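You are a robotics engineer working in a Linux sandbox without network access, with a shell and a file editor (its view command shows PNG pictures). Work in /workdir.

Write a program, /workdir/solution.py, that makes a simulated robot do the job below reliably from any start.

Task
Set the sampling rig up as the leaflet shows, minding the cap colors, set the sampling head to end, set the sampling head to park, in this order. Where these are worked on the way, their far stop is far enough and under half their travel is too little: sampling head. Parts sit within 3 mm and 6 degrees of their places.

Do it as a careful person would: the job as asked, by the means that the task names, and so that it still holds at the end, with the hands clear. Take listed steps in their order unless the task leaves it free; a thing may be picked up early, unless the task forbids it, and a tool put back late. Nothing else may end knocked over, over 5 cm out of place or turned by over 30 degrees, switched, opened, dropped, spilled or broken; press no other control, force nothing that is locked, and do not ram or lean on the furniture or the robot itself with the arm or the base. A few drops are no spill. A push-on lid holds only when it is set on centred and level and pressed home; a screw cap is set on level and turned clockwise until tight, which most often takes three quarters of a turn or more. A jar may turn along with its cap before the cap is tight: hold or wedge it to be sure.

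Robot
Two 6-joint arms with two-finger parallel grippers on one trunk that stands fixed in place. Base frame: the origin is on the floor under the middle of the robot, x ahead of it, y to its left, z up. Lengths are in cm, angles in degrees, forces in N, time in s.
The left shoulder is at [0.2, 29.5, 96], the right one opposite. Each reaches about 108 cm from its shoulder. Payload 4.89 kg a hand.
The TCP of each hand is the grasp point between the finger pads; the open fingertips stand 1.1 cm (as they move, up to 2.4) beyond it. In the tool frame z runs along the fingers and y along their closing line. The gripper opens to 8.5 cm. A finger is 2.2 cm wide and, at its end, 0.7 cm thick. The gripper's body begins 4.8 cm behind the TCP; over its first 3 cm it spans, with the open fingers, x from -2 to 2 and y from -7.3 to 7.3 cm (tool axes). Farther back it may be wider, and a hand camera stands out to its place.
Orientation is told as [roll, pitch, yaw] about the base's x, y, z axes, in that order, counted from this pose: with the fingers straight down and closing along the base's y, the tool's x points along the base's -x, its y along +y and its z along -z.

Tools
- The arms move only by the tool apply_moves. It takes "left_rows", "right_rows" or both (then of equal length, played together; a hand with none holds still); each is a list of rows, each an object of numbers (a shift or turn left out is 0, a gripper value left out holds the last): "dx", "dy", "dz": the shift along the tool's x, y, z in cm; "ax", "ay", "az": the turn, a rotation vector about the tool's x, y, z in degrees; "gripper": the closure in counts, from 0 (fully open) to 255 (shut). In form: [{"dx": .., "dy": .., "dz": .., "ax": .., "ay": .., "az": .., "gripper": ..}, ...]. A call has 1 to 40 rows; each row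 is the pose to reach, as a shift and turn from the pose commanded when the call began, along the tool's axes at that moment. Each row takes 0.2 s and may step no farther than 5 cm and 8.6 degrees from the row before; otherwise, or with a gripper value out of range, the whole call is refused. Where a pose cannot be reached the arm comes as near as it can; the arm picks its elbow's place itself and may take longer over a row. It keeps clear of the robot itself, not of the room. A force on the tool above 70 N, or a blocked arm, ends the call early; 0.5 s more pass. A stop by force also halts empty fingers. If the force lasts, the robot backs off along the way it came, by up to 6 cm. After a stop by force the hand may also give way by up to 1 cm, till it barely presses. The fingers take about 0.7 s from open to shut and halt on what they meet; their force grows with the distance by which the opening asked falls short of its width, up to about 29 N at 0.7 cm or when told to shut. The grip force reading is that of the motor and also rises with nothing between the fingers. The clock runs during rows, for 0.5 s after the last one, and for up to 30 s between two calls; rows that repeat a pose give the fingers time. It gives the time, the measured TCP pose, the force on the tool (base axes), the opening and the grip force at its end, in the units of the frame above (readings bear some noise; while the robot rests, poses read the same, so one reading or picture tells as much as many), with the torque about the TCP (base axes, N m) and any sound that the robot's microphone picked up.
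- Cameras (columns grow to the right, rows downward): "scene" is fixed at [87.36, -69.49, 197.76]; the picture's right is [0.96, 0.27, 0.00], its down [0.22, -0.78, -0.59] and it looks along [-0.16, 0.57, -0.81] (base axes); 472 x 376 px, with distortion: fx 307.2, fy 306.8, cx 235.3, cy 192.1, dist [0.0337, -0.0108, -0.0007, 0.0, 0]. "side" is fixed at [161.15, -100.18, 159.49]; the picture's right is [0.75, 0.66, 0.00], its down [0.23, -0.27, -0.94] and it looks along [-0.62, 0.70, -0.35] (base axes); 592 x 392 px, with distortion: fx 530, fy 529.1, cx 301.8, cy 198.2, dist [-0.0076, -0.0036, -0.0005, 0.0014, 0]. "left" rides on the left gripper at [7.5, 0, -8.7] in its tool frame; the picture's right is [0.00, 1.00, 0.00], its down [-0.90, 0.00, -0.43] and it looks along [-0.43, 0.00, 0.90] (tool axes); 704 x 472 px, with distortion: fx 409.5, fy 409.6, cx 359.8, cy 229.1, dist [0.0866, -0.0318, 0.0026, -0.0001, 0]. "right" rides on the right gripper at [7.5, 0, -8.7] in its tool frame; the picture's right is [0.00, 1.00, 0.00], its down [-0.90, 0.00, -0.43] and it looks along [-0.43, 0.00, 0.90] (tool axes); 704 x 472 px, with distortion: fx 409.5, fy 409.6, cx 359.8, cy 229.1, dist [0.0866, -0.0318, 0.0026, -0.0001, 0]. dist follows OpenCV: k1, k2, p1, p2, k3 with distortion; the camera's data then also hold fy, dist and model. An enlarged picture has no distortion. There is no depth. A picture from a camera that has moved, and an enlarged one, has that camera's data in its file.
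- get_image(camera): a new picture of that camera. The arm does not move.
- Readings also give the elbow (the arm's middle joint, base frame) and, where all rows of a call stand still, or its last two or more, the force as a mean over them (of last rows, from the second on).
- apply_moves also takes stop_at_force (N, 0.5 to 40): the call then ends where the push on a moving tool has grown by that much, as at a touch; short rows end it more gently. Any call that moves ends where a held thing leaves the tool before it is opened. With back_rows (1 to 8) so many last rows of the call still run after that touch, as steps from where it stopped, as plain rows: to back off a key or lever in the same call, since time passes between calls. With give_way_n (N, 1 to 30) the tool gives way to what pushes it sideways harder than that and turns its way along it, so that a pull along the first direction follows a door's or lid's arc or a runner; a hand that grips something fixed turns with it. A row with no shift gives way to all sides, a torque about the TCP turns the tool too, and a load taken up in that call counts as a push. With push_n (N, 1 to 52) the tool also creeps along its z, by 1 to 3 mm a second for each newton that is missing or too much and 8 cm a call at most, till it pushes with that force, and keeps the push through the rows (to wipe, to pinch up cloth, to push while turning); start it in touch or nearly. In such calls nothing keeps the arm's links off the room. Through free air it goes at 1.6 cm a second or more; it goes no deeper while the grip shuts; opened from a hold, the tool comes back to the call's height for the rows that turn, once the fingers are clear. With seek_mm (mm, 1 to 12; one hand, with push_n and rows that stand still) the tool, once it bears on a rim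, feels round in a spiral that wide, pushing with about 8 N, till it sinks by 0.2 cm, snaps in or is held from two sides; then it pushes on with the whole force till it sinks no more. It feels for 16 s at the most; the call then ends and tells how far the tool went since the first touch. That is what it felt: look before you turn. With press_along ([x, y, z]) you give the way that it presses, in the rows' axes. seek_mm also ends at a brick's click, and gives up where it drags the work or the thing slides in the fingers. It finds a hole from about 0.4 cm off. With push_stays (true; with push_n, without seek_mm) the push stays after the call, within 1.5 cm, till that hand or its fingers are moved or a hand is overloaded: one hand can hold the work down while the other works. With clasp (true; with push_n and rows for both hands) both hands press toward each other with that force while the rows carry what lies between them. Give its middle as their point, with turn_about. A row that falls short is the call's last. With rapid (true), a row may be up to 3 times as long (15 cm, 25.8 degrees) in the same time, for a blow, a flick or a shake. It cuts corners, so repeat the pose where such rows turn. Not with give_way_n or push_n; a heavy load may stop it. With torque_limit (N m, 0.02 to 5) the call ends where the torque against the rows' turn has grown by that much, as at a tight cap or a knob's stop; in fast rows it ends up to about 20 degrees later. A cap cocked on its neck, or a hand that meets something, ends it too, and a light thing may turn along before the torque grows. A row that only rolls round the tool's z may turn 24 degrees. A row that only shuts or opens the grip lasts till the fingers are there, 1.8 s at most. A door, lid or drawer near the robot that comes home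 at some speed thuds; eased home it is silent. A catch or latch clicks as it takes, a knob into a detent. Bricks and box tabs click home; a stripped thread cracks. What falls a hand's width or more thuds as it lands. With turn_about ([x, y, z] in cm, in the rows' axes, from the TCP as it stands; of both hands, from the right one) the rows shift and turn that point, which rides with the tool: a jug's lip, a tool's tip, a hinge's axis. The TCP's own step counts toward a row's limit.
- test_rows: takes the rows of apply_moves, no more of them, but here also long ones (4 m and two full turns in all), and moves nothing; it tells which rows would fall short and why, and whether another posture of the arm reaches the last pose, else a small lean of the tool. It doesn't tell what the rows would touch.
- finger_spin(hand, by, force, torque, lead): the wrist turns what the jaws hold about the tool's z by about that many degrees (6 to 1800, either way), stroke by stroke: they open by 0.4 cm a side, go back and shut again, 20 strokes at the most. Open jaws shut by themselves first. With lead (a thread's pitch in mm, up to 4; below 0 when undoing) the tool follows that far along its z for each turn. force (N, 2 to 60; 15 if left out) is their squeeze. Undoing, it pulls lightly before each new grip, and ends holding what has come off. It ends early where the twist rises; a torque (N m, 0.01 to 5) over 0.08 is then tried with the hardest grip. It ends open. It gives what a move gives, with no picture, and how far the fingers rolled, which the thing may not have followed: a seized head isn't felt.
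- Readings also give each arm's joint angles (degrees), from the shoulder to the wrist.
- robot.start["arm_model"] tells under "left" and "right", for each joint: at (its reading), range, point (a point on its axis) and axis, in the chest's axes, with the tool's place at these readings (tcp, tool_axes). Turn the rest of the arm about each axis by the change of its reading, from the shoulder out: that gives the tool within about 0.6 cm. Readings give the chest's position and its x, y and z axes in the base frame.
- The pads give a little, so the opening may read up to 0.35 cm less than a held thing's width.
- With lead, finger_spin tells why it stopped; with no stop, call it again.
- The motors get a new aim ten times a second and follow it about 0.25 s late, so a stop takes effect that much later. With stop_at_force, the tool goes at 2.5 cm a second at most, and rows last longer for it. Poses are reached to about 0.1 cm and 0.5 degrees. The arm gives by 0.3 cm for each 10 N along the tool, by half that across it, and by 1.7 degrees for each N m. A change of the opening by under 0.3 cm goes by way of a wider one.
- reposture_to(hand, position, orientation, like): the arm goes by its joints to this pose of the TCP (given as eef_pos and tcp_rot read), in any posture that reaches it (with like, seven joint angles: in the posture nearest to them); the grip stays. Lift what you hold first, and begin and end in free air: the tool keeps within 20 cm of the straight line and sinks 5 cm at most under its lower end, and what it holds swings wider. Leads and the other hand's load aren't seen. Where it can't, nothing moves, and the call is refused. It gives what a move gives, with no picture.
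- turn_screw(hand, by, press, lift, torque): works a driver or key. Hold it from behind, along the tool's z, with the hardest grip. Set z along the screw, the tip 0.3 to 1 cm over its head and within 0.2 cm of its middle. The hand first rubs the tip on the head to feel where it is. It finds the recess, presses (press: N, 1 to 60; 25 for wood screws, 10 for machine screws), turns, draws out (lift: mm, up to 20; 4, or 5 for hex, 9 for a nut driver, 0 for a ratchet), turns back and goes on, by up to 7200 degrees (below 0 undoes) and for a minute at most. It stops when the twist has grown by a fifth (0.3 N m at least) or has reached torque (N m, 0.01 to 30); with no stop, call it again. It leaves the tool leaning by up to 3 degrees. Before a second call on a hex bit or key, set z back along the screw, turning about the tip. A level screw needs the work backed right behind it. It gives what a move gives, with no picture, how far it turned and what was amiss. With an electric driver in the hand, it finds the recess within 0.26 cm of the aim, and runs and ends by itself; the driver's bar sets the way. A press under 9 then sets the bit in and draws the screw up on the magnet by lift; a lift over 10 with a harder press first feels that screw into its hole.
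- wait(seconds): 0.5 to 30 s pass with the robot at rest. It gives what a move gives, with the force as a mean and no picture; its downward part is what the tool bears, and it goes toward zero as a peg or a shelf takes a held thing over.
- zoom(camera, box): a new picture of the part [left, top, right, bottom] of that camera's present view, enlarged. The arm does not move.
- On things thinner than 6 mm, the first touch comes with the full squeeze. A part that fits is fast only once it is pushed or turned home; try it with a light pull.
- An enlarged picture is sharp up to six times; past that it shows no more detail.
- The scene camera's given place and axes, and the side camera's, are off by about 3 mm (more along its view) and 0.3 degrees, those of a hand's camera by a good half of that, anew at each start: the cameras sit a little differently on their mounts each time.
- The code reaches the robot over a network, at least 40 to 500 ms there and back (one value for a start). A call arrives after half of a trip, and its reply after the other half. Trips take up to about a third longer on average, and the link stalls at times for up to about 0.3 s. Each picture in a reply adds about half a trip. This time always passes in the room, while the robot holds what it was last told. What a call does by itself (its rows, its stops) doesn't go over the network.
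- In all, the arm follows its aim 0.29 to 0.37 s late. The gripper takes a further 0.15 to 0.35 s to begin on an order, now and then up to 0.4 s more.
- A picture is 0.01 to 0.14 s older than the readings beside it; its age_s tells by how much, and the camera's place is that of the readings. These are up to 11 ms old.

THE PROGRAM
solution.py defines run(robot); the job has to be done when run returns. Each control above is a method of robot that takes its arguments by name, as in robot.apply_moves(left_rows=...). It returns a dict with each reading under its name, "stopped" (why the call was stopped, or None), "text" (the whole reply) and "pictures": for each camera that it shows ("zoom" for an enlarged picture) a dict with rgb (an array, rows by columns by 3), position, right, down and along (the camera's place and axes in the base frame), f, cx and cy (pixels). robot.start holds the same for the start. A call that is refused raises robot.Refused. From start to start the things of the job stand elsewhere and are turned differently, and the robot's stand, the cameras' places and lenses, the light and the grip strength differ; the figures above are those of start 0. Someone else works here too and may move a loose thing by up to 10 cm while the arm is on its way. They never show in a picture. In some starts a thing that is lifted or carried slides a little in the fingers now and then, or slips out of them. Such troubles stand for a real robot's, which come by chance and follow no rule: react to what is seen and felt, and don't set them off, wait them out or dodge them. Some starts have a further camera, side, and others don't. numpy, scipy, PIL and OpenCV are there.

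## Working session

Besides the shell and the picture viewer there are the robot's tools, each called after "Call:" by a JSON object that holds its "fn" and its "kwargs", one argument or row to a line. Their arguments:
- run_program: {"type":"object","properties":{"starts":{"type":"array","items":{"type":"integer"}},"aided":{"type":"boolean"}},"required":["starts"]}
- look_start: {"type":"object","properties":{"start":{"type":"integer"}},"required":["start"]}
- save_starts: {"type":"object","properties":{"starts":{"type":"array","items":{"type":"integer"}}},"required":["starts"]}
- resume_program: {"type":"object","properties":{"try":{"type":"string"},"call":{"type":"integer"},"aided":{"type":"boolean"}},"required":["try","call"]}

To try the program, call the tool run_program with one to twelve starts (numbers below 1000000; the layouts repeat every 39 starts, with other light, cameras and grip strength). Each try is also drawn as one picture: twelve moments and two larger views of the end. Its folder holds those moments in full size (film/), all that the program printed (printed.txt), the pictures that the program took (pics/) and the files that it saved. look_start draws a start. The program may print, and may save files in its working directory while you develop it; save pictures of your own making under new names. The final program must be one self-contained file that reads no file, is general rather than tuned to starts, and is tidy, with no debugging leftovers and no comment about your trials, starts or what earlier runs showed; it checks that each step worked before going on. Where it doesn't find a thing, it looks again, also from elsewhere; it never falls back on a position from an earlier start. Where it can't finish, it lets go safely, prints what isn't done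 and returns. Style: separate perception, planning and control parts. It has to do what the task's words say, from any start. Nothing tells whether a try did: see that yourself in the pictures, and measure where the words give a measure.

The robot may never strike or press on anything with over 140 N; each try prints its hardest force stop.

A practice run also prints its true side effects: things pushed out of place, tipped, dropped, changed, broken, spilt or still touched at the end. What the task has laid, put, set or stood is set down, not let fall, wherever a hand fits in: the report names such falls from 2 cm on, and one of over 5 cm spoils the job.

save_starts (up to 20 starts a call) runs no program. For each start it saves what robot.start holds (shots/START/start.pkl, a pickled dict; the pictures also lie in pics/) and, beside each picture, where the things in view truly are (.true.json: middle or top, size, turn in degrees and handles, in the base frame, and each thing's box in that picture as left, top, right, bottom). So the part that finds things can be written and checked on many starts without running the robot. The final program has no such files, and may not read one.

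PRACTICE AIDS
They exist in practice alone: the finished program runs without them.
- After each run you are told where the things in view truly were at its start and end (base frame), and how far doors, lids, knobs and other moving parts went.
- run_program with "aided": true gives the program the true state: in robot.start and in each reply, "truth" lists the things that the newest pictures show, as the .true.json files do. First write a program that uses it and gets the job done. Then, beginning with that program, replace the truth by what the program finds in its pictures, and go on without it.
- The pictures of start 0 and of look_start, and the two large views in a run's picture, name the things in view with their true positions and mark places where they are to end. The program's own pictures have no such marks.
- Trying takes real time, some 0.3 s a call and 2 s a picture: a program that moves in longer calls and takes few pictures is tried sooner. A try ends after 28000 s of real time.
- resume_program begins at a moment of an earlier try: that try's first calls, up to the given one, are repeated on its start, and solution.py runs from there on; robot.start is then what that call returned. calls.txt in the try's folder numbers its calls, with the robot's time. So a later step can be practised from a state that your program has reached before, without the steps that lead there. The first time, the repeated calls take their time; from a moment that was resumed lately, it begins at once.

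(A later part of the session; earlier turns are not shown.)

Call:
{"fn": "run_program", "kwargs": {
  "starts": [0,16,29,3,38,18],
  "aided": true
}}

```text
start 0: the program ran to its end; ended at 63 s after 21 calls; force stops 0; side effects: rig block is still touched; picture: runs/015_start0/film.png
truly, at the start (base frame, cm): sampling rig stage middle [74.5, 7.5, 99.4], turned -90.0 degrees; five-well block middle [65.7, -26.7, 92.6], turned -90.0 degrees; green-capped screening vial middle [83.6, -49.3, 93.0], turned -48.0 degrees; white-capped screening vial middle [63.8, -45.6, 93.0], turned -13.0 degrees; yellow-capped screening vial middle [75.3, -37.9, 93.6], turned -7.0 degrees; red-capped screening vial middle [74.3, -19.0, 93.6], turned 90.0 degrees; blue-capped screening vial middle [69.1, -39.5, 93.6], turned -23.0 degrees; black-capped rinse vial middle [68.8, -44.4, 93.8], turned 79.0 degrees; black-capped rinse vial middle [76.5, -45.4, 93.8], turned 158.0 degrees; cream wash cup middle [85.4, -32.7, 92.8], turned -136.0 degrees; orange waste cup middle [83.6, -23.7, 93.1], turned 39.0 degrees; sampling syringe middle [79.1, -38.3, 97.8], turned -90.0 degrees; sampling head middle [75.2, 23.7, 106.9], slid to 0.0 (shut 0.0, open 32.4)
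truly, at the end (base frame, cm): sampling rig stage middle [74.5, 7.5, 99.4], turned -90.0 degrees; five-well block middle [27.7, -73.5, 131.3], turned 125.0 degrees; green-capped screening vial middle [83.6, -49.3, 93.0], turned -48.0 degrees; white-capped screening vial middle [63.8, -45.6, 93.0], turned -13.0 degrees; yellow-capped screening vial middle [75.3, -37.9, 93.6], turned -7.0 degrees; red-capped screening vial middle [74.3, -19.0, 93.6], turned 90.0 degrees; blue-capped screening vial middle [69.1, -39.5, 93.6], turned -23.0 degrees; black-capped rinse vial middle [68.8, -44.4, 93.8], turned 79.0 degrees; black-capped rinse vial middle [76.5, -45.4, 93.8], turned 158.0 degrees; cream wash cup middle [85.4, -32.7, 92.8], turned -136.0 degrees; orange waste cup middle [83.6, -23.7, 93.1], turned 39.0 degrees; sampling syringe middle [79.1, -38.3, 97.8], turned -90.0 degrees; sampling head middle [75.2, 23.7, 106.9], slid to 0.0 (shut 0.0, open 32.4)
truly, parts that move: sampling head slides from 0 (shut) to 324 (open) mm: 0 at the start, 0 to 0 on the way, 0 at the end
Stopped: the right arm was held up on its way (it fell short). Not done: set the sampling rig up; set the head to END; set the head to PARK.
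21 calls 3 pictures 3 s cpu 66 s real

start 16: the program ran to its end; ended at 112 s after 41 calls; force stops 0; side effects: none; picture: runs/015_start16/film.png
truly, at the start (base frame, cm): sampling rig stage middle [64.5, 17.5, 99.4], turned -90.0 degrees; five-well block middle [55.7, -16.7, 92.6], turned -90.0 degrees; green-capped screening vial middle [63.0, -32.8, 93.0], turned 74.0 degrees; white-capped screening vial middle [67.4, -39.6, 93.0], turned 180.0 degrees; yellow-capped screening vial middle [73.3, -36.5, 93.0], turned 139.0 degrees; red-capped screening vial middle [60.2, -36.8, 93.0], turned 29.0 degrees; blue-capped screening vial middle [75.5, -23.9, 93.0], turned -8.0 degrees; black-capped rinse vial middle [69.1, -11.1, 94.4], turned -90.0 degrees; black-capped rinse vial middle [54.1, -35.0, 93.8], turned 19.0 degrees; cream wash cup middle [75.2, -28.7, 92.8], turned 3.0 degrees; orange waste cup middle [75.3, -9.7, 92.8], turned -173.0 degrees; sampling syringe middle [69.1, -28.3, 97.8], turned -90.0 degrees; sampling head middle [65.2, 33.7, 106.9], slid to 0.0 (shut 0.0, open 32.4)
truly, at the end (base frame, cm): sampling rig stage middle [64.4, 17.5, 99.4], turned -90.0 degrees; five-well block middle [60.4, 5.7, 93.4], turned -90.0 degrees; green-capped screening vial middle [63.0, -32.8, 93.0], turned 74.0 degrees; white-capped screening vial middle [67.4, -39.6, 93.0], turned 180.0 degrees; yellow-capped screening vial middle [73.3, -36.5, 93.0], turned 139.0 degrees; red-capped screening vial middle [60.2, -36.8, 93.0], turned 29.0 degrees; blue-capped screening vial middle [75.5, -23.9, 93.0], turned -8.0 degrees; black-capped rinse vial middle [69.1, -11.1, 94.4], turned -90.0 degrees; black-capped rinse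 vial middle [54.1, -35.0, 93.8], turned 19.0 degrees; cream wash cup middle [75.2, -28.7, 92.8], turned 3.0 degrees; orange waste cup middle [75.3, -9.7, 92.8], turned -173.0 degrees; sampling syringe middle [69.1, -28.3, 97.8], turned -90.0 degrees; sampling head middle [65.2, 33.7, 106.9], slid to 0.0 (shut 0.0, open 32.4)
truly, parts that move: sampling head slides from 0 (shut) to 324 (open) mm: 0 at the start, 0 to 0 on the way, 0 at the end
Stopped: the left arm was held up on its way (it fell short). Not done: set the sampling rig up; set the head to END; set the head to PARK.
41 calls 6 pictures 3 s cpu 131 s real

start 29: the program ran to its end; ended at 863 s after 290 calls; force stops 0; side effects: none; picture: runs/015_start29/film.png
truly, at the start (base frame, cm): sampling rig stage middle [74.5, 2.5, 99.4], turned -90.0 degrees; five-well block middle [65.7, -31.7, 92.6], turned -90.0 degrees; green-capped screening vial middle [84.4, -35.1, 93.0], turned -155.0 degrees; white-capped screening vial middle [61.5, -37.7, 93.0], turned -89.0 degrees; yellow-capped screening vial middle [84.8, -50.8, 93.0], turned -136.0 degrees; red-capped screening vial middle [72.1, -44.1, 93.6], turned -133.0 degrees; blue-capped screening vial middle [70.1, -50.3, 93.0], turned 83.0 degrees; black-capped rinse vial middle [65.7, -52.6, 93.8], turned -179.0 degrees; black-capped rinse vial middle [60.8, -43.8, 93.8], turned 17.0 degrees; cream wash cup middle [74.5, -52.7, 92.8], turned 105.0 degrees; orange waste cup middle [60.2, -0.3, 92.8], turned -100.0 degrees; sampling syringe middle [79.1, -43.3, 97.8], turned -90.0 degrees; sampling head middle [75.2, 18.7, 106.9], slid to 0.0 (shut 0.0, open 32.4)
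truly, at the end (base frame, cm): sampling rig stage middle [74.5, 2.5, 99.4], turned -90.0 degrees; five-well block middle [70.5, -9.3, 93.4], turned -90.0 degrees; green-capped screening vial middle [84.4, -35.1, 93.0], turned -155.0 degrees; white-capped screening vial middle [61.5, -37.7, 93.0], turned -89.0 degrees; red-capped screening vial middle [72.1, -44.1, 93.6], turned -133.0 degrees; blue-capped screening vial middle [70.5, -3.6, 95.0], turned -120.0 degrees; black-capped rinse vial middle [75.7, 21.5, 108.8], turned -150.0 degrees; black-capped rinse vial middle [75.7, 15.9, 108.8], turned 59.0 degrees; cream wash cup middle [70.5, 7.5, 94.2], turned -61.0 degrees; orange waste cup middle [70.5, 2.6, 94.2], turned 109.0 degrees; sampling syringe middle [70.5, 18.7, 104.7], turned -110.0 degrees; sampling head middle [75.2, 18.7, 106.9], slid to 0.0 (shut 0.0, open 32.4)
truly, parts that move: sampling head slides from 0 (shut) to 324 (open) mm: 0 at the start, 0 to 324 on the way, 0 at the end; hotplate power switch turns from -12 (shut) to 12 (open) degrees: 12 at the start, 12 to 12 on the way, 12 at the end; stir knob turns from 0 (shut) to 270 (open) degrees: 0 at the start, 0 to 0 on the way, 0 at the end; heat knob turns from 0 (shut) to 270 (open) degrees: 0 at the start, 0 to 0 on the way, 0 at the end
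290 calls 49 pictures 19 s cpu 957 s real

start 3: the program ran to its end; ended at 657 s after 280 calls; force stops 0; side effects: none; picture: runs/015_start3/film.png
truly, at the start (base frame, cm): sampling rig stage middle [74.5, 7.5, 99.4], turned -90.0 degrees; five-well block middle [65.7, -26.7, 92.6], turned -90.0 degrees; green-capped screening vial middle [84.7, -18.2, 93.0], turned 65.0 degrees; white-capped screening vial middle [72.4, -44.6, 93.0], turned 92.0 degrees; yellow-capped screening vial middle [74.7, -34.0, 93.6], turned 12.0 degrees; red-capped screening vial middle [84.4, -30.0, 93.0], turned 137.0 degrees; blue-capped screening vial middle [74.8, -28.7, 93.6], turned -69.0 degrees; black-capped rinse vial middle [66.0, -48.6, 93.8], turned -1.0 degrees; black-capped rinse vial middle [71.0, -39.2, 94.4], turned -23.0 degrees; cream wash cup middle [84.5, -22.8, 92.8], turned 33.0 degrees; orange waste cup middle [84.7, -35.8, 92.8], turned 113.0 degrees; sampling syringe middle [79.1, -38.3, 97.8], turned -90.0 degrees; sampling head middle [75.2, 23.7, 106.9], slid to 0.0 (shut 0.0, open 32.4)
truly, at the end (base frame, cm): sampling rig stage middle [74.5, 7.5, 99.4], turned -90.0 degrees; five-well block middle [70.5, -4.3, 93.4], turned -90.0 degrees; green-capped screening vial middle [84.7, -18.2, 93.0], turned 65.0 degrees; white-capped screening vial middle [72.4, -44.6, 93.0], turned 92.0 degrees; yellow-capped screening vial middle [70.5, -10.1, 95.0], turned 10.0 degrees; red-capped screening vial middle [84.4, -30.0, 93.0], turned 137.0 degrees; blue-capped screening vial middle [70.5, 1.5, 95.0], turned 79.0 degrees; black-capped rinse vial middle [75.7, 25.7, 108.8], turned 39.0 degrees; black-capped rinse vial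 middle [75.7, 20.1, 108.8], turned 10.0 degrees; cream wash cup middle [70.5, 12.4, 94.2], turned 30.0 degrees; orange waste cup middle [70.6, 7.7, 94.2], turned 99.0 degrees; sampling syringe middle [70.5, 22.9, 104.7], turned 63.0 degrees; sampling head middle [75.2, 22.9, 106.9], slid to 0.8 (shut 0.0, open 32.4)
truly, parts that move: sampling head slides from 0 (shut) to 324 (open) mm: 0 at the start, 0 to 8 on the way, 8 at the end; stir knob turns from 0 (shut) to 270 (open) degrees: 0 at the start, 0 to 0 on the way, 0 at the end; hotplate power switch turns from -12 (shut) to 12 (open) degrees: 12 at the start, 12 to 12 on the way, 12 at the end
Stopped: the right arm was held up on its way (it fell short). Not done: set the sampling rig up; set the head to END; set the head to PARK.
280 calls 47 pictures 19 s cpu 749 s real

start 38: the program ran to its end; ended at 519 s after 198 calls; force stops 0; side effects: rig rinse is still touched; picture: runs/015_start38/film.png
truly, at the start (base frame, cm): sampling rig stage middle [74.5, 2.5, 99.4], turned -90.0 degrees; five-well block middle [65.7, -31.7, 92.6], turned -90.0 degrees; green-capped screening vial middle [85.0, -31.8, 93.0], turned 84.0 degrees; white-capped screening vial middle [71.7, -43.8, 93.6], turned 73.0 degrees; yellow-capped screening vial middle [85.3, -39.8, 93.0], turned 17.0 degrees; red-capped screening vial middle [61.9, -12.5, 93.0], turned 38.0 degrees; blue-capped screening vial middle [62.4, -50.2, 93.0], turned -124.0 degrees; black-capped rinse vial middle [75.7, -37.7, 94.4], turned -49.0 degrees; black-capped rinse vial middle [79.1, -31.1, 94.4], turned -90.0 degrees; cream wash cup middle [79.0, -53.5, 92.8], turned 60.0 degrees; orange waste cup middle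 [72.6, -49.2, 92.8], turned -178.0 degrees; sampling syringe middle [79.1, -43.3, 97.8], turned -90.0 degrees; sampling head middle [75.2, 18.7, 106.9], slid to 0.0 (shut 0.0, open 32.4)
truly, at the end (base frame, cm): sampling rig stage middle [74.5, 2.5, 99.4], turned -90.0 degrees; five-well block middle [70.5, -9.3, 93.4], turned -90.0 degrees; green-capped screening vial middle [85.0, -31.8, 93.0], turned 84.0 degrees; white-capped screening vial middle [71.7, -43.8, 93.6], turned 73.0 degrees; yellow-capped screening vial middle [70.6, -15.2, 95.0], turned 170.0 degrees; red-capped screening vial middle [61.9, -12.5, 93.0], turned 38.0 degrees; blue-capped screening vial middle [70.5, -3.5, 95.0], turned 40.0 degrees; black-capped rinse vial middle [28.3, -74.0, 131.3], turned 54.0 degrees; black-capped rinse vial middle [79.1, -31.1, 94.4], turned -90.0 degrees; cream wash cup middle [70.5, 7.5, 94.2], turned -99.0 degrees; orange waste cup middle [70.5, 2.6, 94.2], turned -179.0 degrees; sampling syringe middle [79.1, -43.3, 97.8], turned -90.0 degrees; sampling head middle [75.2, 18.7, 106.9], slid to 0.01 (shut 0.0, open 32.4)
truly, parts that move: sampling head slides from 0 (shut) to 324 (open) mm: 0 at the start, 0 to 0.1 on the way, 0.1 at the end; hotplate power switch turns from -12 (shut) to 12 (open) degrees: 12 at the start, 12 to 12 on the way, 12 at the end
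Stopped: the right arm was held up on its way (it fell short). Not done: set the sampling rig up; set the head to END; set the head to PARK.
198 calls 34 pictures 14 s cpu 548 s real

start 18: the program ran to its end; ended at 757 s after 282 calls; force stops 0; side effects: none; picture: runs/015_start18/film.png
truly, at the start (base frame, cm): sampling rig stage middle [54.5, 17.5, 99.4], turned -90.0 degrees; five-well block middle [45.7, -16.7, 92.6], turned -90.0 degrees; green-capped screening vial middle [64.4, -15.5, 93.0], turned -105.0 degrees; white-capped screening vial middle [40.9, 10.9, 93.0], turned 176.0 degrees; yellow-capped screening vial middle [62.4, -31.9, 93.0], turned 131.0 degrees; red-capped screening vial middle [42.6, -37.2, 93.0], turned -86.0 degrees; blue-capped screening vial middle [65.3, -8.9, 93.0], turned 169.0 degrees; black-capped rinse vial middle [41.1, -28.6, 93.8], turned 159.0 degrees; black-capped rinse vial middle [50.3, -37.8, 93.8], turned -141.0 degrees; cream wash cup middle [54.0, -32.6, 93.1], turned 102.0 degrees; orange waste cup middle [60.8, -36.4, 92.8], turned 176.0 degrees; sampling syringe middle [59.1, -28.3, 97.8], turned -90.0 degrees; sampling head middle [55.2, 33.7, 106.9], slid to 0.0 (shut 0.0, open 32.4)
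truly, at the end (base frame, cm): sampling rig stage middle [54.5, 17.5, 99.4], turned -90.0 degrees; five-well block middle [50.5, 5.7, 93.4], turned -90.0 degrees; green-capped screening vial middle [64.4, -15.5, 93.0], turned -105.0 degrees; white-capped screening vial middle [40.9, 10.9, 93.0], turned 176.0 degrees; yellow-capped screening vial middle [50.4, -0.1, 95.0], turned -160.0 degrees; red-capped screening vial middle [42.6, -37.2, 93.0], turned -86.0 degrees; blue-capped screening vial middle [50.5, 11.5, 95.0], turned -71.0 degrees; black-capped rinse vial middle [55.7, 36.5, 108.8], turned -7.0 degrees; black-capped rinse vial middle [55.7, 30.9, 108.8], turned -31.0 degrees; cream wash cup middle [50.6, 22.5, 94.2], turned 62.0 degrees; orange waste cup middle [50.5, 17.7, 94.2], turned -171.0 degrees; sampling syringe middle [50.5, 33.7, 104.7], turned -53.0 degrees; sampling head middle [55.2, 33.7, 106.9], slid to -0.0 (shut 0.0, open 32.4)
truly, parts that move: sampling head slides from 0 (shut) to 324 (open) mm: 0 at the start, 0 to 324 on the way, -0 at the end; stir knob turns from 0 (shut) to 270 (open) degrees: 0 at the start, 0 to 0 on the way, 0 at the end; hotplate power switch turns from -12 (shut) to 12 (open) degrees: 12 at the start, 12 to 12 on the way, 12 at the end
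282 calls 49 pictures 25 s cpu 811 s real
```

```bash
cd /workdir; for r in 0 18 16 29; do grep -v 'look_in_hand\|first_move\|close_in gap' runs/015_start$r/notes.txt | sed 's/  */ /g; s/\[[0-9]* [0-9]*s\] //; s/ f0 [-0-9.]*//' | cut -c1-260 ; done
```

```text
layout 0 feel
block feel off [0.12 0. ] touch [0.07 0.03 0.01] end [0.07 0.02 0.01] [-0.3 0.1 0.1] F [-0.58 -0.32 0.45] g 4.01 stop
block feel off [-0.22 0. ] touch [-0.02 -0.05 -0. ] end [-0.02 -0.05 -0. ] [-0.2 0.1 0.1] F [ 2.78 0.05 12.18] g 4.01 
layout 18 feel
block feel off [0.12 0. ] touch [0.04 0. 0. ] end [ 0.06 -0.01 0.01] [-0. 0.3 -0.1] F [-3.03 1.17 1.78] g 3.98 stop
block feel off [-0.22 0. ] touch [-0.07 0.07 -0.02] end [-0.06 0.06 -0.01] [-0. 0.1 -0.1] F [0.08 0.6 0.17] g 3.98 stop
block feel off [0. 0.33] touch [0.03 0.37 0.41] end [0.04 0.37 0.42] [-0. 0.1 -0.1] F [-0.02 -0.4 1.08] g 3.98 stop
block feel off [ 0. -0.17] touch [ 0.03 -0.07 0.35] end [ 0.03 -0.08 0.39] [ 0.3 0.1 -0.1] F [-0.68 5.48 1.53] g 3.98 stop
block feel off [0. 0.] touch [ 0.03 -0.02 0.28] end [ 0.03 -0.02 0.29] [ 0. -0.1 -0. ] F [-0.15 2.28 0.03] g 3.98 stop
block seek off [0. 0.] touch [0.01 0.02 0.08] end [0.02 0.02 0.11] [-0.2 -0.1 -0. ] F [-0.31 0.14 0.07] g 3.98 stop
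after err [ 0.02 -0.04 -0. ] tilt 0.0/0
blue vial feel off [0.12 0. ] touch [0.08 0.02 1.66] end [0.08 0.02 1.69] [-0. 0.1 -0.1] F [0.02 0.43 0.44] g 1.44 stop
blue vial feel off [-0.22 0. ] touch [-0.1 -0.01 -0.08] end [-0.1 -0.01 -0.08] [ 0. -0.1 -0.2] F [ 0.35 1.07 12.87] g 1.44 
blue vial feel off [0. 0.33] touch [0.01 0.31 1.95] end [-0.09 0.31 1.94] [-0. 0.1 -0.1] F [-0.17 0.07 0.75] g 1.44 stop
blue vial feel off [ 0. -0.17] touch [-0.04 -0.06 1.73] end [-0.02 -0.14 1.78] [ 0.1 -0.3 0.4] F [-0.56 1.93 -0.19] g 1.44 stop
blue vial feel off [0. 0.] touch [-0.01 0. -0.04] end [ 0. -0.01 -0.04] [-0. 0.2 -0.1] F [-2.37 1.16 13.16] g 1.44 
after err [ 0.01 -0.04 0.05] tilt 0.0/0
yellow vial feel off [0.2 0.2] touch [0.33 0.2 1.96] end [0.32 0.2 1.96] [ 0.3 -0.1 -0. ] F [-0.07 0.7 0.15] g 1.47 stop
yellow vial feel off [0. 0.] touch [-0.04 0.02 -0.07] end [-0.03 0.04 -0.07] [-0.2 -0.2 -0. ] F [-1.56 -1.6 12.75] g 1.47 
after err [ 0.12 -0.04 0.05] tilt 0.0/0
cream cup feel off [0.12 0. ] touch [ 0.04 -0.02 0.05] end [ 0.04 -0.03 0.05] [-0. 0. -0.2] F [0.05 0.16 0.92] g 3.17 stop
cream cup feel off [-0.22 0. ] touch [-0.11 0.03 -0.01] end [-0.11 0.03 -0.01] [ 0.1 -0.3 -0.2] F [ 0.75 -1.4 13.99] g 3.17 
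cream cup feel off [0. 0.33] touch [-0.02 0.21 0.84] end [-0.1 0.26 0.88] [0. 0.1 0.2] F [ 0.44 -0.41 1.7 ] g 3.17 stop
cream cup feel off [ 0. -0.17] touch [ 0. -0.07 -0.01] end [ 0. -0.07 -0.01] [ 0.2 -0.1 -0.2] F [-0.92 1.18 12.68] g 3.17 
cream cup feel off [0. 0.] touch [-0.02 -0.06 -0.01] end [ 0. -0.04 -0.01] [ 0.2 -0.4 0. ] F [-0.3 -2.49 13.24] g 3.17 
after err [-0.1 -0.04 -0. ] tilt 0.0/0
orange cup feel off [0.2 0.2] touch [0.21 0.25 0.81] end [0.19 0.25 0.84] [-0. -0. -0.] F [-1.09 -0.39 0.62] g 3.07 stop
orange cup feel off [0. 0.] touch [-0.04 -0.03 0.08] end [-0.04 -0.03 0.08] [-0. -0. -0.] F [0.62 0.53 0.51] g 3.07 stop
after err [ 0.01 -0.04 -0. ] tilt 0.0/0
rinse vial feel off [0.12 0. ] touch [0.05 0.02 0.71] end [0.06 0.02 0.71] [-0. 0.2 -0.1] F [-2.7 -0.37 1.42] g 2.76 stop
rinse vial feel off [-0.22 0. ] touch [-0.12 0.01 0.69] end [-0.09 0.01 0.7 ] [ 0.2 -0.1 -0.1] F [0.52 1.04 1.02] g 2.76 stop
rinse vial feel off [0. 0.33] touch [-0.03 0.09 0.68] end [-0.03 0.1 0.68] [-0.3 -0. 0.2] F [ 0.1 -3.02 -0.02] g 2.76 stop
rinse vial feel off [ 0. -0.17] touch [-0.03 -0.02 0.7 ] end [-0.03 -0.02 0.7 ] [ 0. -0.1 0.2] F [-0.99 0.22 1.57] g 2.76 stop
rinse vial feel off [0. 0.] touch [-0. -0.02 0.69] end [-0. -0.02 0.69] [ 0.1 0. -0.2] F [-0.4 0.68 0.3 ] g 2.76 stop
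STOPPED stopped in row 2 (left hand): it sank and bears again, or is held from two sides; the commanded pose is now the measured one
rinse vial seek off [0. 0.] touch [0.02 0.02 0.7 ] end [-0.12 0.01 0.7 ] [ 0. -0.7 0.8] F [ 0.39 -0.21 0.55] g 2.76 stopped in row 2 (left hand): it sank and bears again, or is held from two sides; the commanded pose is now the measured one
STOPPED stopped in row 2 (left hand): it sank and bears again, or is held from two sides; the commanded pose is now the measured one
rinse vial seek off [0. 0.] touch [-0.05 0.01 0.71] end [-0.15 -0.65 0.7 ] [ 0. -1. 1.3] F [0.86 0.74 0.97] g 2.76 stopped in row 2 (left hand): it sank and bears again, or is held from two sides; the commanded pose is now the measured one
after err [ 0.04 0.67 -0.1 ] tilt 0.0/0
rinse vial feel off [0.2 0.2] touch [0.29 0.17 2.6 ] end [0.3 0.17 2.61] [ 0. 0.1 -0. ] F [ 0.42 -0.37 -0.03] g 2.77 stop
rinse vial feel off [0. 0.] touch [-0.04 0. 2.6 ] end [-0.05 0. 2.6 ] [ 0.1 0.2 -0. ] F [-0.36 0.3 1.28] g 2.77 stop
STOPPED stopped in row 2 (left hand): it sank and bears again, or is held from two sides; the commanded pose is now the measured one
rinse vial seek off [0. 0.] touch [0.05 0.01 2.6 ] end [ 0.05 -0.05 0.12] [ 0.1 0.9 -0. ] F [ 0.48 -0.01 0.45] g 2.77 stopped in row 2 (left hand): it sank and bears again, or is held from two sides; the commanded pose is now the measured one
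after err [ 0.04 -0.03 -0.1 ] tilt 0.0/0
syringe feel off [0.12 0. ] touch [0.03 0. 0.07] end [ 0.03 -0.01 0.07] [-0. -0.2 -0.1] F [-0.87 -0.3 0.72] g 2.16 stop
syringe feel off [-0.22 0. ] touch [-0.03 0.04 0.23] end [-0.03 0.03 0.24] [-0.1 -0.4 -0.1] F [ 1.19 -0.15 -0.03] g 2.16 stop
syringe feel off [0. 0.33] touch [-0.02 0.12 0.22] end [-0.02 0.12 0.23] [-0.5 -0.4 -0.2] F [ 1.44 -1.31 0.96] g 2.16 stop
syringe feel off [ 0. -0.17] touch [ 0.02 -0.05 0.23] end [ 0.02 -0.05 0.24] [ 0.2 -0.3 0.3] F [0.36 1.31 0.49] g 2.16 stop
syringe feel off [0. 0.] touch [-0.02 -0.02 0.22] end [-0.02 -0.02 0.22] [-0.1 -0.4 -0.1] F [-0.45 0.37 -0.28] g 2.16 stop
after err [-0.01 0.06 -0.05] tilt 0.0/0
slide ('left', 0, (4.0, np.float64(33.0)))
travel 32.38770392234093
slide ('left', 0, (4.0, np.float64(-0.6)))
travel 0.0
layout 16 seek
STOPPED stopped in row 2 (left hand): it sank and bears again, or is held from two sides; the commanded pose is now the measured one
block seek off [0.12 0. ] touch [ 0.16 -0.02 0.8 ] end [ 0.02 -0.03 0.01] [-0. -0. -0.] F [ 0.33 0.78 -0.53] g 4.01 stopped in row 2 (left hand): it sank and bears again, or is held from two sides; the commanded pose is now the measured one
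STOPPED stopped in row 2 (left hand): it sank and bears again, or is held from two sides; the commanded pose is now the measured one
block seek off [-0.22 0. ] touch [-0.05 -0.01 0.63] end [0.01 0.11 0.01] [-0.3 -0.1 1.3] F [1.54 0.2 0.85] g 4.06 stopped in row 2 (left hand): it sank and bears again, or is held from two sides; the commanded pose is now the measured one
STOPPED stopped in row 2 (left hand): it sank and bears again, or is held from two sides; the commanded pose is now the measured one
block seek off [0. 0.33] touch [0.03 0.35 0.86] end [0.02 0.07 0.14] [0.2 0.1 0.3] F [-0.56 1.02 0.45] g 4.05 stopped in row 2 (left hand): it sank and bears again, or is held from two sides; the commanded pose is now the measured one
STOPPED stopped in row 2 (left hand): it sank and bears again, or is held from two sides; the commanded pose is now the measured one
block seek off [ 0. -0.17] touch [ 0. -0.14 0.95] end [ 0.02 0.05 -0.02] [-0.7 0.1 -0.1] F [-0.24 1.37 -0.06] g 4.05 stopped in row 2 (left hand): it sank and bears again, or is held from two sides; the commanded pose is now the measured one
block seek off [0. 0.] touch [ 0.04 -0.03 0.32] end [-0.12 0.01 -0.04] [-0.7 -0.7 -0.7] F [10.09 7.21 5.96] g 4.05 
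layout 29 seek
STOPPED stopped in row 2 (right hand): it sank and bears again, or is held from two sides; the commanded pose is now the measured one
block seek off [0.12 0. ] touch [0.09 0. 0.71] end [-0.07 -0.05 0.03] [-0. -0.5 -0. ] F [1.05 0.42 0.44] g 4.01 stopped in row 2 (right hand): it sank and bears again, or is held from two sides; the commanded pose is now the measured one
STOPPED stopped in row 2 (right hand): it sank and bears again, or is held from two sides; the commanded pose is now the measured one
block seek off [-0.22 0. ] touch [-0.22 -0.03 0.87] end [ 0.01 0.03 -0.02] [-0.1 -0.1 0.2] F [ 0.26 -1.5 0.86] g 4.01 stopped in row 2 (right hand): it sank and bears again, or is held from two sides; the commanded pose is now the measured one
STOPPED stopped in row 2 (right hand): it sank and bears again, or is held from two sides; the commanded pose is now the measured one
block seek off [0. 0.33] touch [0.01 0.29 0.84] end [ 0.04 0.01 -0.03] [-1.6 -0. -0. ] F [0.69 0.7 1.06] g 4.01 stopped in row 2 (right hand): it sank and bears again, or is held from two sides; the commanded pose is now the measured one
block seek off [ 0. -0.17] touch [ 0.06 -0.17 0.87] end [ 0.06 0.1 -0.04] [-0.7 0.1 -0.2] F [-11.24 -2.05 9.63] g 4.01 
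STOPPED stopped in row 2 (right hand): it sank and bears again, or is held from two sides; the commanded pose is now the measured one
block seek off [0. 0.] touch [ 0.15 -0.1 0.74] end [ 0.01 0. -0.03] [-0.4 -0.2 0.3] F [-0.06 0.59 1.11] g 4.01 stopped in row 2 (right hand): it sank and bears again, or is held from two sides; the commanded pose is now the measured one
after err [ 0. -0.02 -0. ] tilt 0.0/0
STOPPED stopped in row 2 (right hand): it sank and bears again, or is held from two sides; the commanded pose is now the measured one
blue vial seek off [0.12 0. ] touch [0.08 0.01 1.68] end [-0.06 -0.1 -0.05] [ 0.9 -0.8 0.2] F [0.78 0.26 1.07] g 1.49 stopped in row 2 (right hand): it sank and bears again, or is held from two sides; the commanded pose is now the measured one
STOPPED stopped in row 2 (right hand): it sank and bears again, or is held from two sides; the commanded pose is now the measured one
blue vial seek off [-0.22 0. ] touch [-0.14 -0.05 1.83] end [-0.02 0.02 -0.04] [-0.1 -0.5 0.2] F [-0.24 -0.32 1.08] g 1.49 stopped in row 2 (right hand): it sank and bears again, or is held from two sides; the commanded pose is now the measured one
STOPPED stopped in row 2 (right hand): it sank and bears again, or is held from two sides; the commanded pose is now the measured one
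blue vial seek off [0. 0.33] touch [0.01 0.35 1.94] end [ 0.05 0.1 -0.06] [-0. -0.1 0.1] F [-0.3 0.37 0.68] g 1.49 stopped in row 2 (right hand): it sank and bears again, or is held from two sides; the commanded pose is now the measured one
STOPPED stopped in row 2 (right hand): it sank and bears again, or is held from two sides; the commanded pose is now the measured one
blue vial seek off [ 0. -0.17] touch [ 0. -0.07 1.79] end [ 0.08 -0.05 -0.06] [0.1 0.2 0.1] F [-1.23 -0.62 0.42] g 1.49 stopped in row 2 (right hand): it sank and bears again, or is held from two sides; the commanded pose is now the measured one
STOPPED stopped in row 2 (right hand): it sank and bears again, or is held from two sides; the commanded pose is now the measured one
blue vial seek off [0. 0.] touch [ 0.04 -0.02 1.7 ] end [-0.06 -0.11 -0.06] [ 0.7 -1. 0.1] F [1.67 2.55 0.17] g 1.49 stopped in row 2 (right hand): it sank and bears again, or is held from two sides; the commanded pose is now the measured one
after err [0. 0.08 0.05] tilt 0.0/0
STOPPED stopped in row 2 (right hand): it sank and bears again, or is held from two sides; the commanded pose is now the measured one
yellow vial seek off [0.2 0.2] touch [0.19 0.15 1.84] end [ 0.15 0.12 -0.05] [-0.2 0.1 -0.1] F [-0.51 0.92 1.53] g 1.47 stopped in row 2 (right hand): it sank and bears again, or is held from two sides; the commanded pose is now the measured one
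STOPPED stopped in row 2 (right hand): it sank and bears again, or is held from two sides; the commanded pose is now the measured one
yellow vial seek off [0. 0.] touch [0.09 0.02 1.72] end [ 0.03 -0.13 -0.04] [0.8 0. 0.4] F [1.03 1.54 0.81] g 1.47 stopped in row 2 (right hand): it sank and bears again, or is held from two sides; the commanded pose is now the measured one
after err [0.01 0.08 0.05] tilt 0.0/0
STOPPED stopped in row 2 (right hand): it sank and bears again, or is held from two sides; the commanded pose is now the measured one
cream cup seek off [0.12 0. ] touch [0.14 0.04 0.54] end [0.1 0.12 0.01] [-0.2 0.7 0.9] F [ 0.04 -0.61 1.45] g 3.15 stopped in row 2 (right hand): it sank and bears again, or is held from two sides; the commanded pose is now the measured one
STOPPED stopped in row 2 (right hand): it sank and bears again, or is held from two sides; the commanded pose is now the measured one
cream cup seek off [-0.22 0. ] touch [-0.16 0.03 0.79] end [0.08 0.11 0.03] [-0.5 0.3 1. ] F [0.44 0.46 1.3 ] g 3.15 stopped in row 2 (right hand): it sank and bears again, or is held from two sides; the commanded pose is now the measured one
STOPPED stopped in row 2 (right hand): it sank and bears again, or is held from two sides; the commanded pose is now the measured one
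cream cup seek off [0. 0.33] touch [0.06 0.3 0.86] end [-0.01 0.11 -0.01] [-0.5 0. -0. ] F [ 0.15 -0.05 1.06] g 3.15 stopped in row 2 (right hand): it sank and bears again, or is held from two sides; the commanded pose is now the measured one
STOPPED stopped in row 2 (right hand): it sank and bears again, or is held from two sides; the commanded pose is now the measured one
cream cup seek off [ 0. -0.17] touch [ 0.02 -0.1 0.5 ] end [0.06 0.17 0.05] [-1.6 0.1 0.8] F [-0.37 -0.22 -0.05] g 3.15 stopped in row 2 (right hand): it sank and bears again, or is held from two sides; the commanded pose is now the measured one
cream cup seek off [0. 0.] touch [ 0. 0.05 -0.01] end [ 0. 0.05 -0.01] [ 0.1 -0. -0.1] F [-0.3 0.23 -0.19] g 3.15 stop
after err [-0.01 -0.02 0. ] tilt 0.0/0
STOPPED stopped in row 2 (left hand): it sank and bears again, or is held from two sides; the commanded pose is now the measured one
orange cup seek off [0.2 0.2] touch [0.21 0.22 0.8 ] end [-0.09 0.07 0.01] [-0.1 -1.1 0.9] F [0.28 0.25 0.27] g 3.19 stopped in row 2 (left hand): it sank and bears again, or is held from two sides; the commanded pose is now the measured one
orange cup seek off [0. 0.] touch [ 0. -0.02 -0.02] end [ 0. -0.02 -0.02] [ 0.1 -0.2 0.3] F [ 0.94 0.3 -0.31] g 3.19 stop
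after err [-0. 0.08 -0. ] tilt 0.0/0
rinse vial seek off [0.12 0. ] touch [-0.02 -0.01 0.09] end [-0.02 -0.01 0.09] [0. 0.2 0.3] F [ 0.85 -0.1 0.51] g 2.81 stop
STOPPED stopped in row 2 (right hand): it sank and bears again, or is held from two sides; the commanded pose is now the measured one
rinse vial seek off [-0.22 0. ] touch [-0.15 -0.01 2.32] end [0.01 0. 0.09] [-0. 0.3 -0.1] F [-0.08 0.57 -0.13] g 2.81 stopped in row 2 (right hand): it sank and bears again, or is held from two sides; the commanded pose is now the measured one
STOPPED stopped in row 2 (right hand): it sank and bears again, or is held from two sides; the commanded pose is now the measured one
rinse vial seek off [0. 0.33] touch [0.04 0.26 2.5 ] end [-0. 0.03 0.1 ] [ 0.3 -0.3 -0.1] F [ 0.99 -0.03 0.87] g 2.81 stopped in row 2 (right hand): it sank and bears again, or is held from two sides; the commanded pose is now the measured one
STOPPED stopped in row 2 (right hand): it sank and bears again, or is held from two sides; the commanded pose is now the measured one
rinse vial seek off [ 0. -0.17] touch [-0.01 -0.11 2.35] end [-0.03 -0.1 0.07] [ 1. -0.5 0.1] F [0.28 0.04 1.35] g 2.81 stopped in row 2 (right hand): it sank and bears again, or is held from two sides; the commanded pose is now the measured one
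rinse vial seek off [0. 0.] touch [-0.01 -0.03 0.08] end [-0.01 -0.03 0.08] [ 0.3 -0. 0.2] F [0.21 0.48 0.77] g 2.81 stop
after err [ 0.04 0.08 -0.1 ] tilt 0.0/0
STOPPED stopped in row 2 (right hand): it sank and bears again, or is held from two sides; the commanded pose is now the measured one
rinse vial seek off [0.2 0.2] touch [0.17 0.16 2.5 ] end [0.02 0.02 0.09] [ 2.3 -0.8 0.7] F [ 0.56 -0.87 1.55] g 2.78 stopped in row 2 (right hand): it sank and bears again, or is held from two sides; the commanded pose is now the measured one
STOPPED stopped in row 2 (right hand): it sank and bears again, or is held from two sides; the commanded pose is now the measured one
rinse vial seek off [0. 0.] touch [0.06 0.11 2.27] end [-0.04 0.07 0.13] [ 1.2 -1. 0.1] F [-0.85 0.22 -0.34] g 2.78 stopped in row 2 (right hand): it sank and bears again, or is held from two sides; the commanded pose is now the measured one
after err [ 0.04 -0.02 -0.1 ] tilt 0.0/0
syringe seek off [0.12 0. ] touch [ 0.02 -0. 0.05] end [ 0.01 -0. 0.05] [-0.2 -0.1 0.3] F [-1.57 0.03 0.22] g 2.17 stop
STOPPED stopped in row 2 (right hand): it sank and bears again, or is held from two sides; the commanded pose is now the measured one
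syringe seek off [-0.22 0. ] touch [-0.11 -0.03 5.11] end [0.04 0.06 0.08] [-0. 0.3 -0.4] F [-0.86 -0.57 0.16] g 2.17 stopped in row 2 (right hand): it sank and bears again, or is held from two sides; the commanded pose is now the measured one
STOPPED stopped in row 2 (right hand): it sank and bears again, or is held from two sides; the commanded pose is now the measured one
syringe seek off [0. 0.33] touch [-0.02 0.3 5.76] end [ 0.01 -0.03 0.05] [ 2.4 -0.8 -0. ] F [-0.49 0.55 0.01] g 2.17 stopped in row 2 (right hand): it sank and bears again, or is held from two sides; the commanded pose is now the measured one
STOPPED stopped in row 2 (right hand): it sank and bears again, or is held from two sides; the commanded pose is now the measured one
syringe seek off [ 0. -0.17] touch [ 0.06 -0.19 9.85] end [-0.25 -0.36 3.54] [ 1.5 -1. 0.1] F [0.85 1.21 0.87] g 2.17 stopped in row 2 (right hand): it sank and bears again, or is held from two sides; the commanded pose is now the measured one
syringe seek off [0. 0.] touch [-0.05 -0.06 5.5 ] end [-0. -0.27 0.05] [0.2 0.2 0.4] F [-1.04 2.81 7.93] g 2.17 heard: click
after err [-0.01 -0.02 -0.05] tilt 0.0/0
slide ('left', 45, (4.0, np.float64(33.0)))
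travel 32.36341019790781
slide ('left', 45, (4.0, np.float64(-0.6)))
travel 0.0
```

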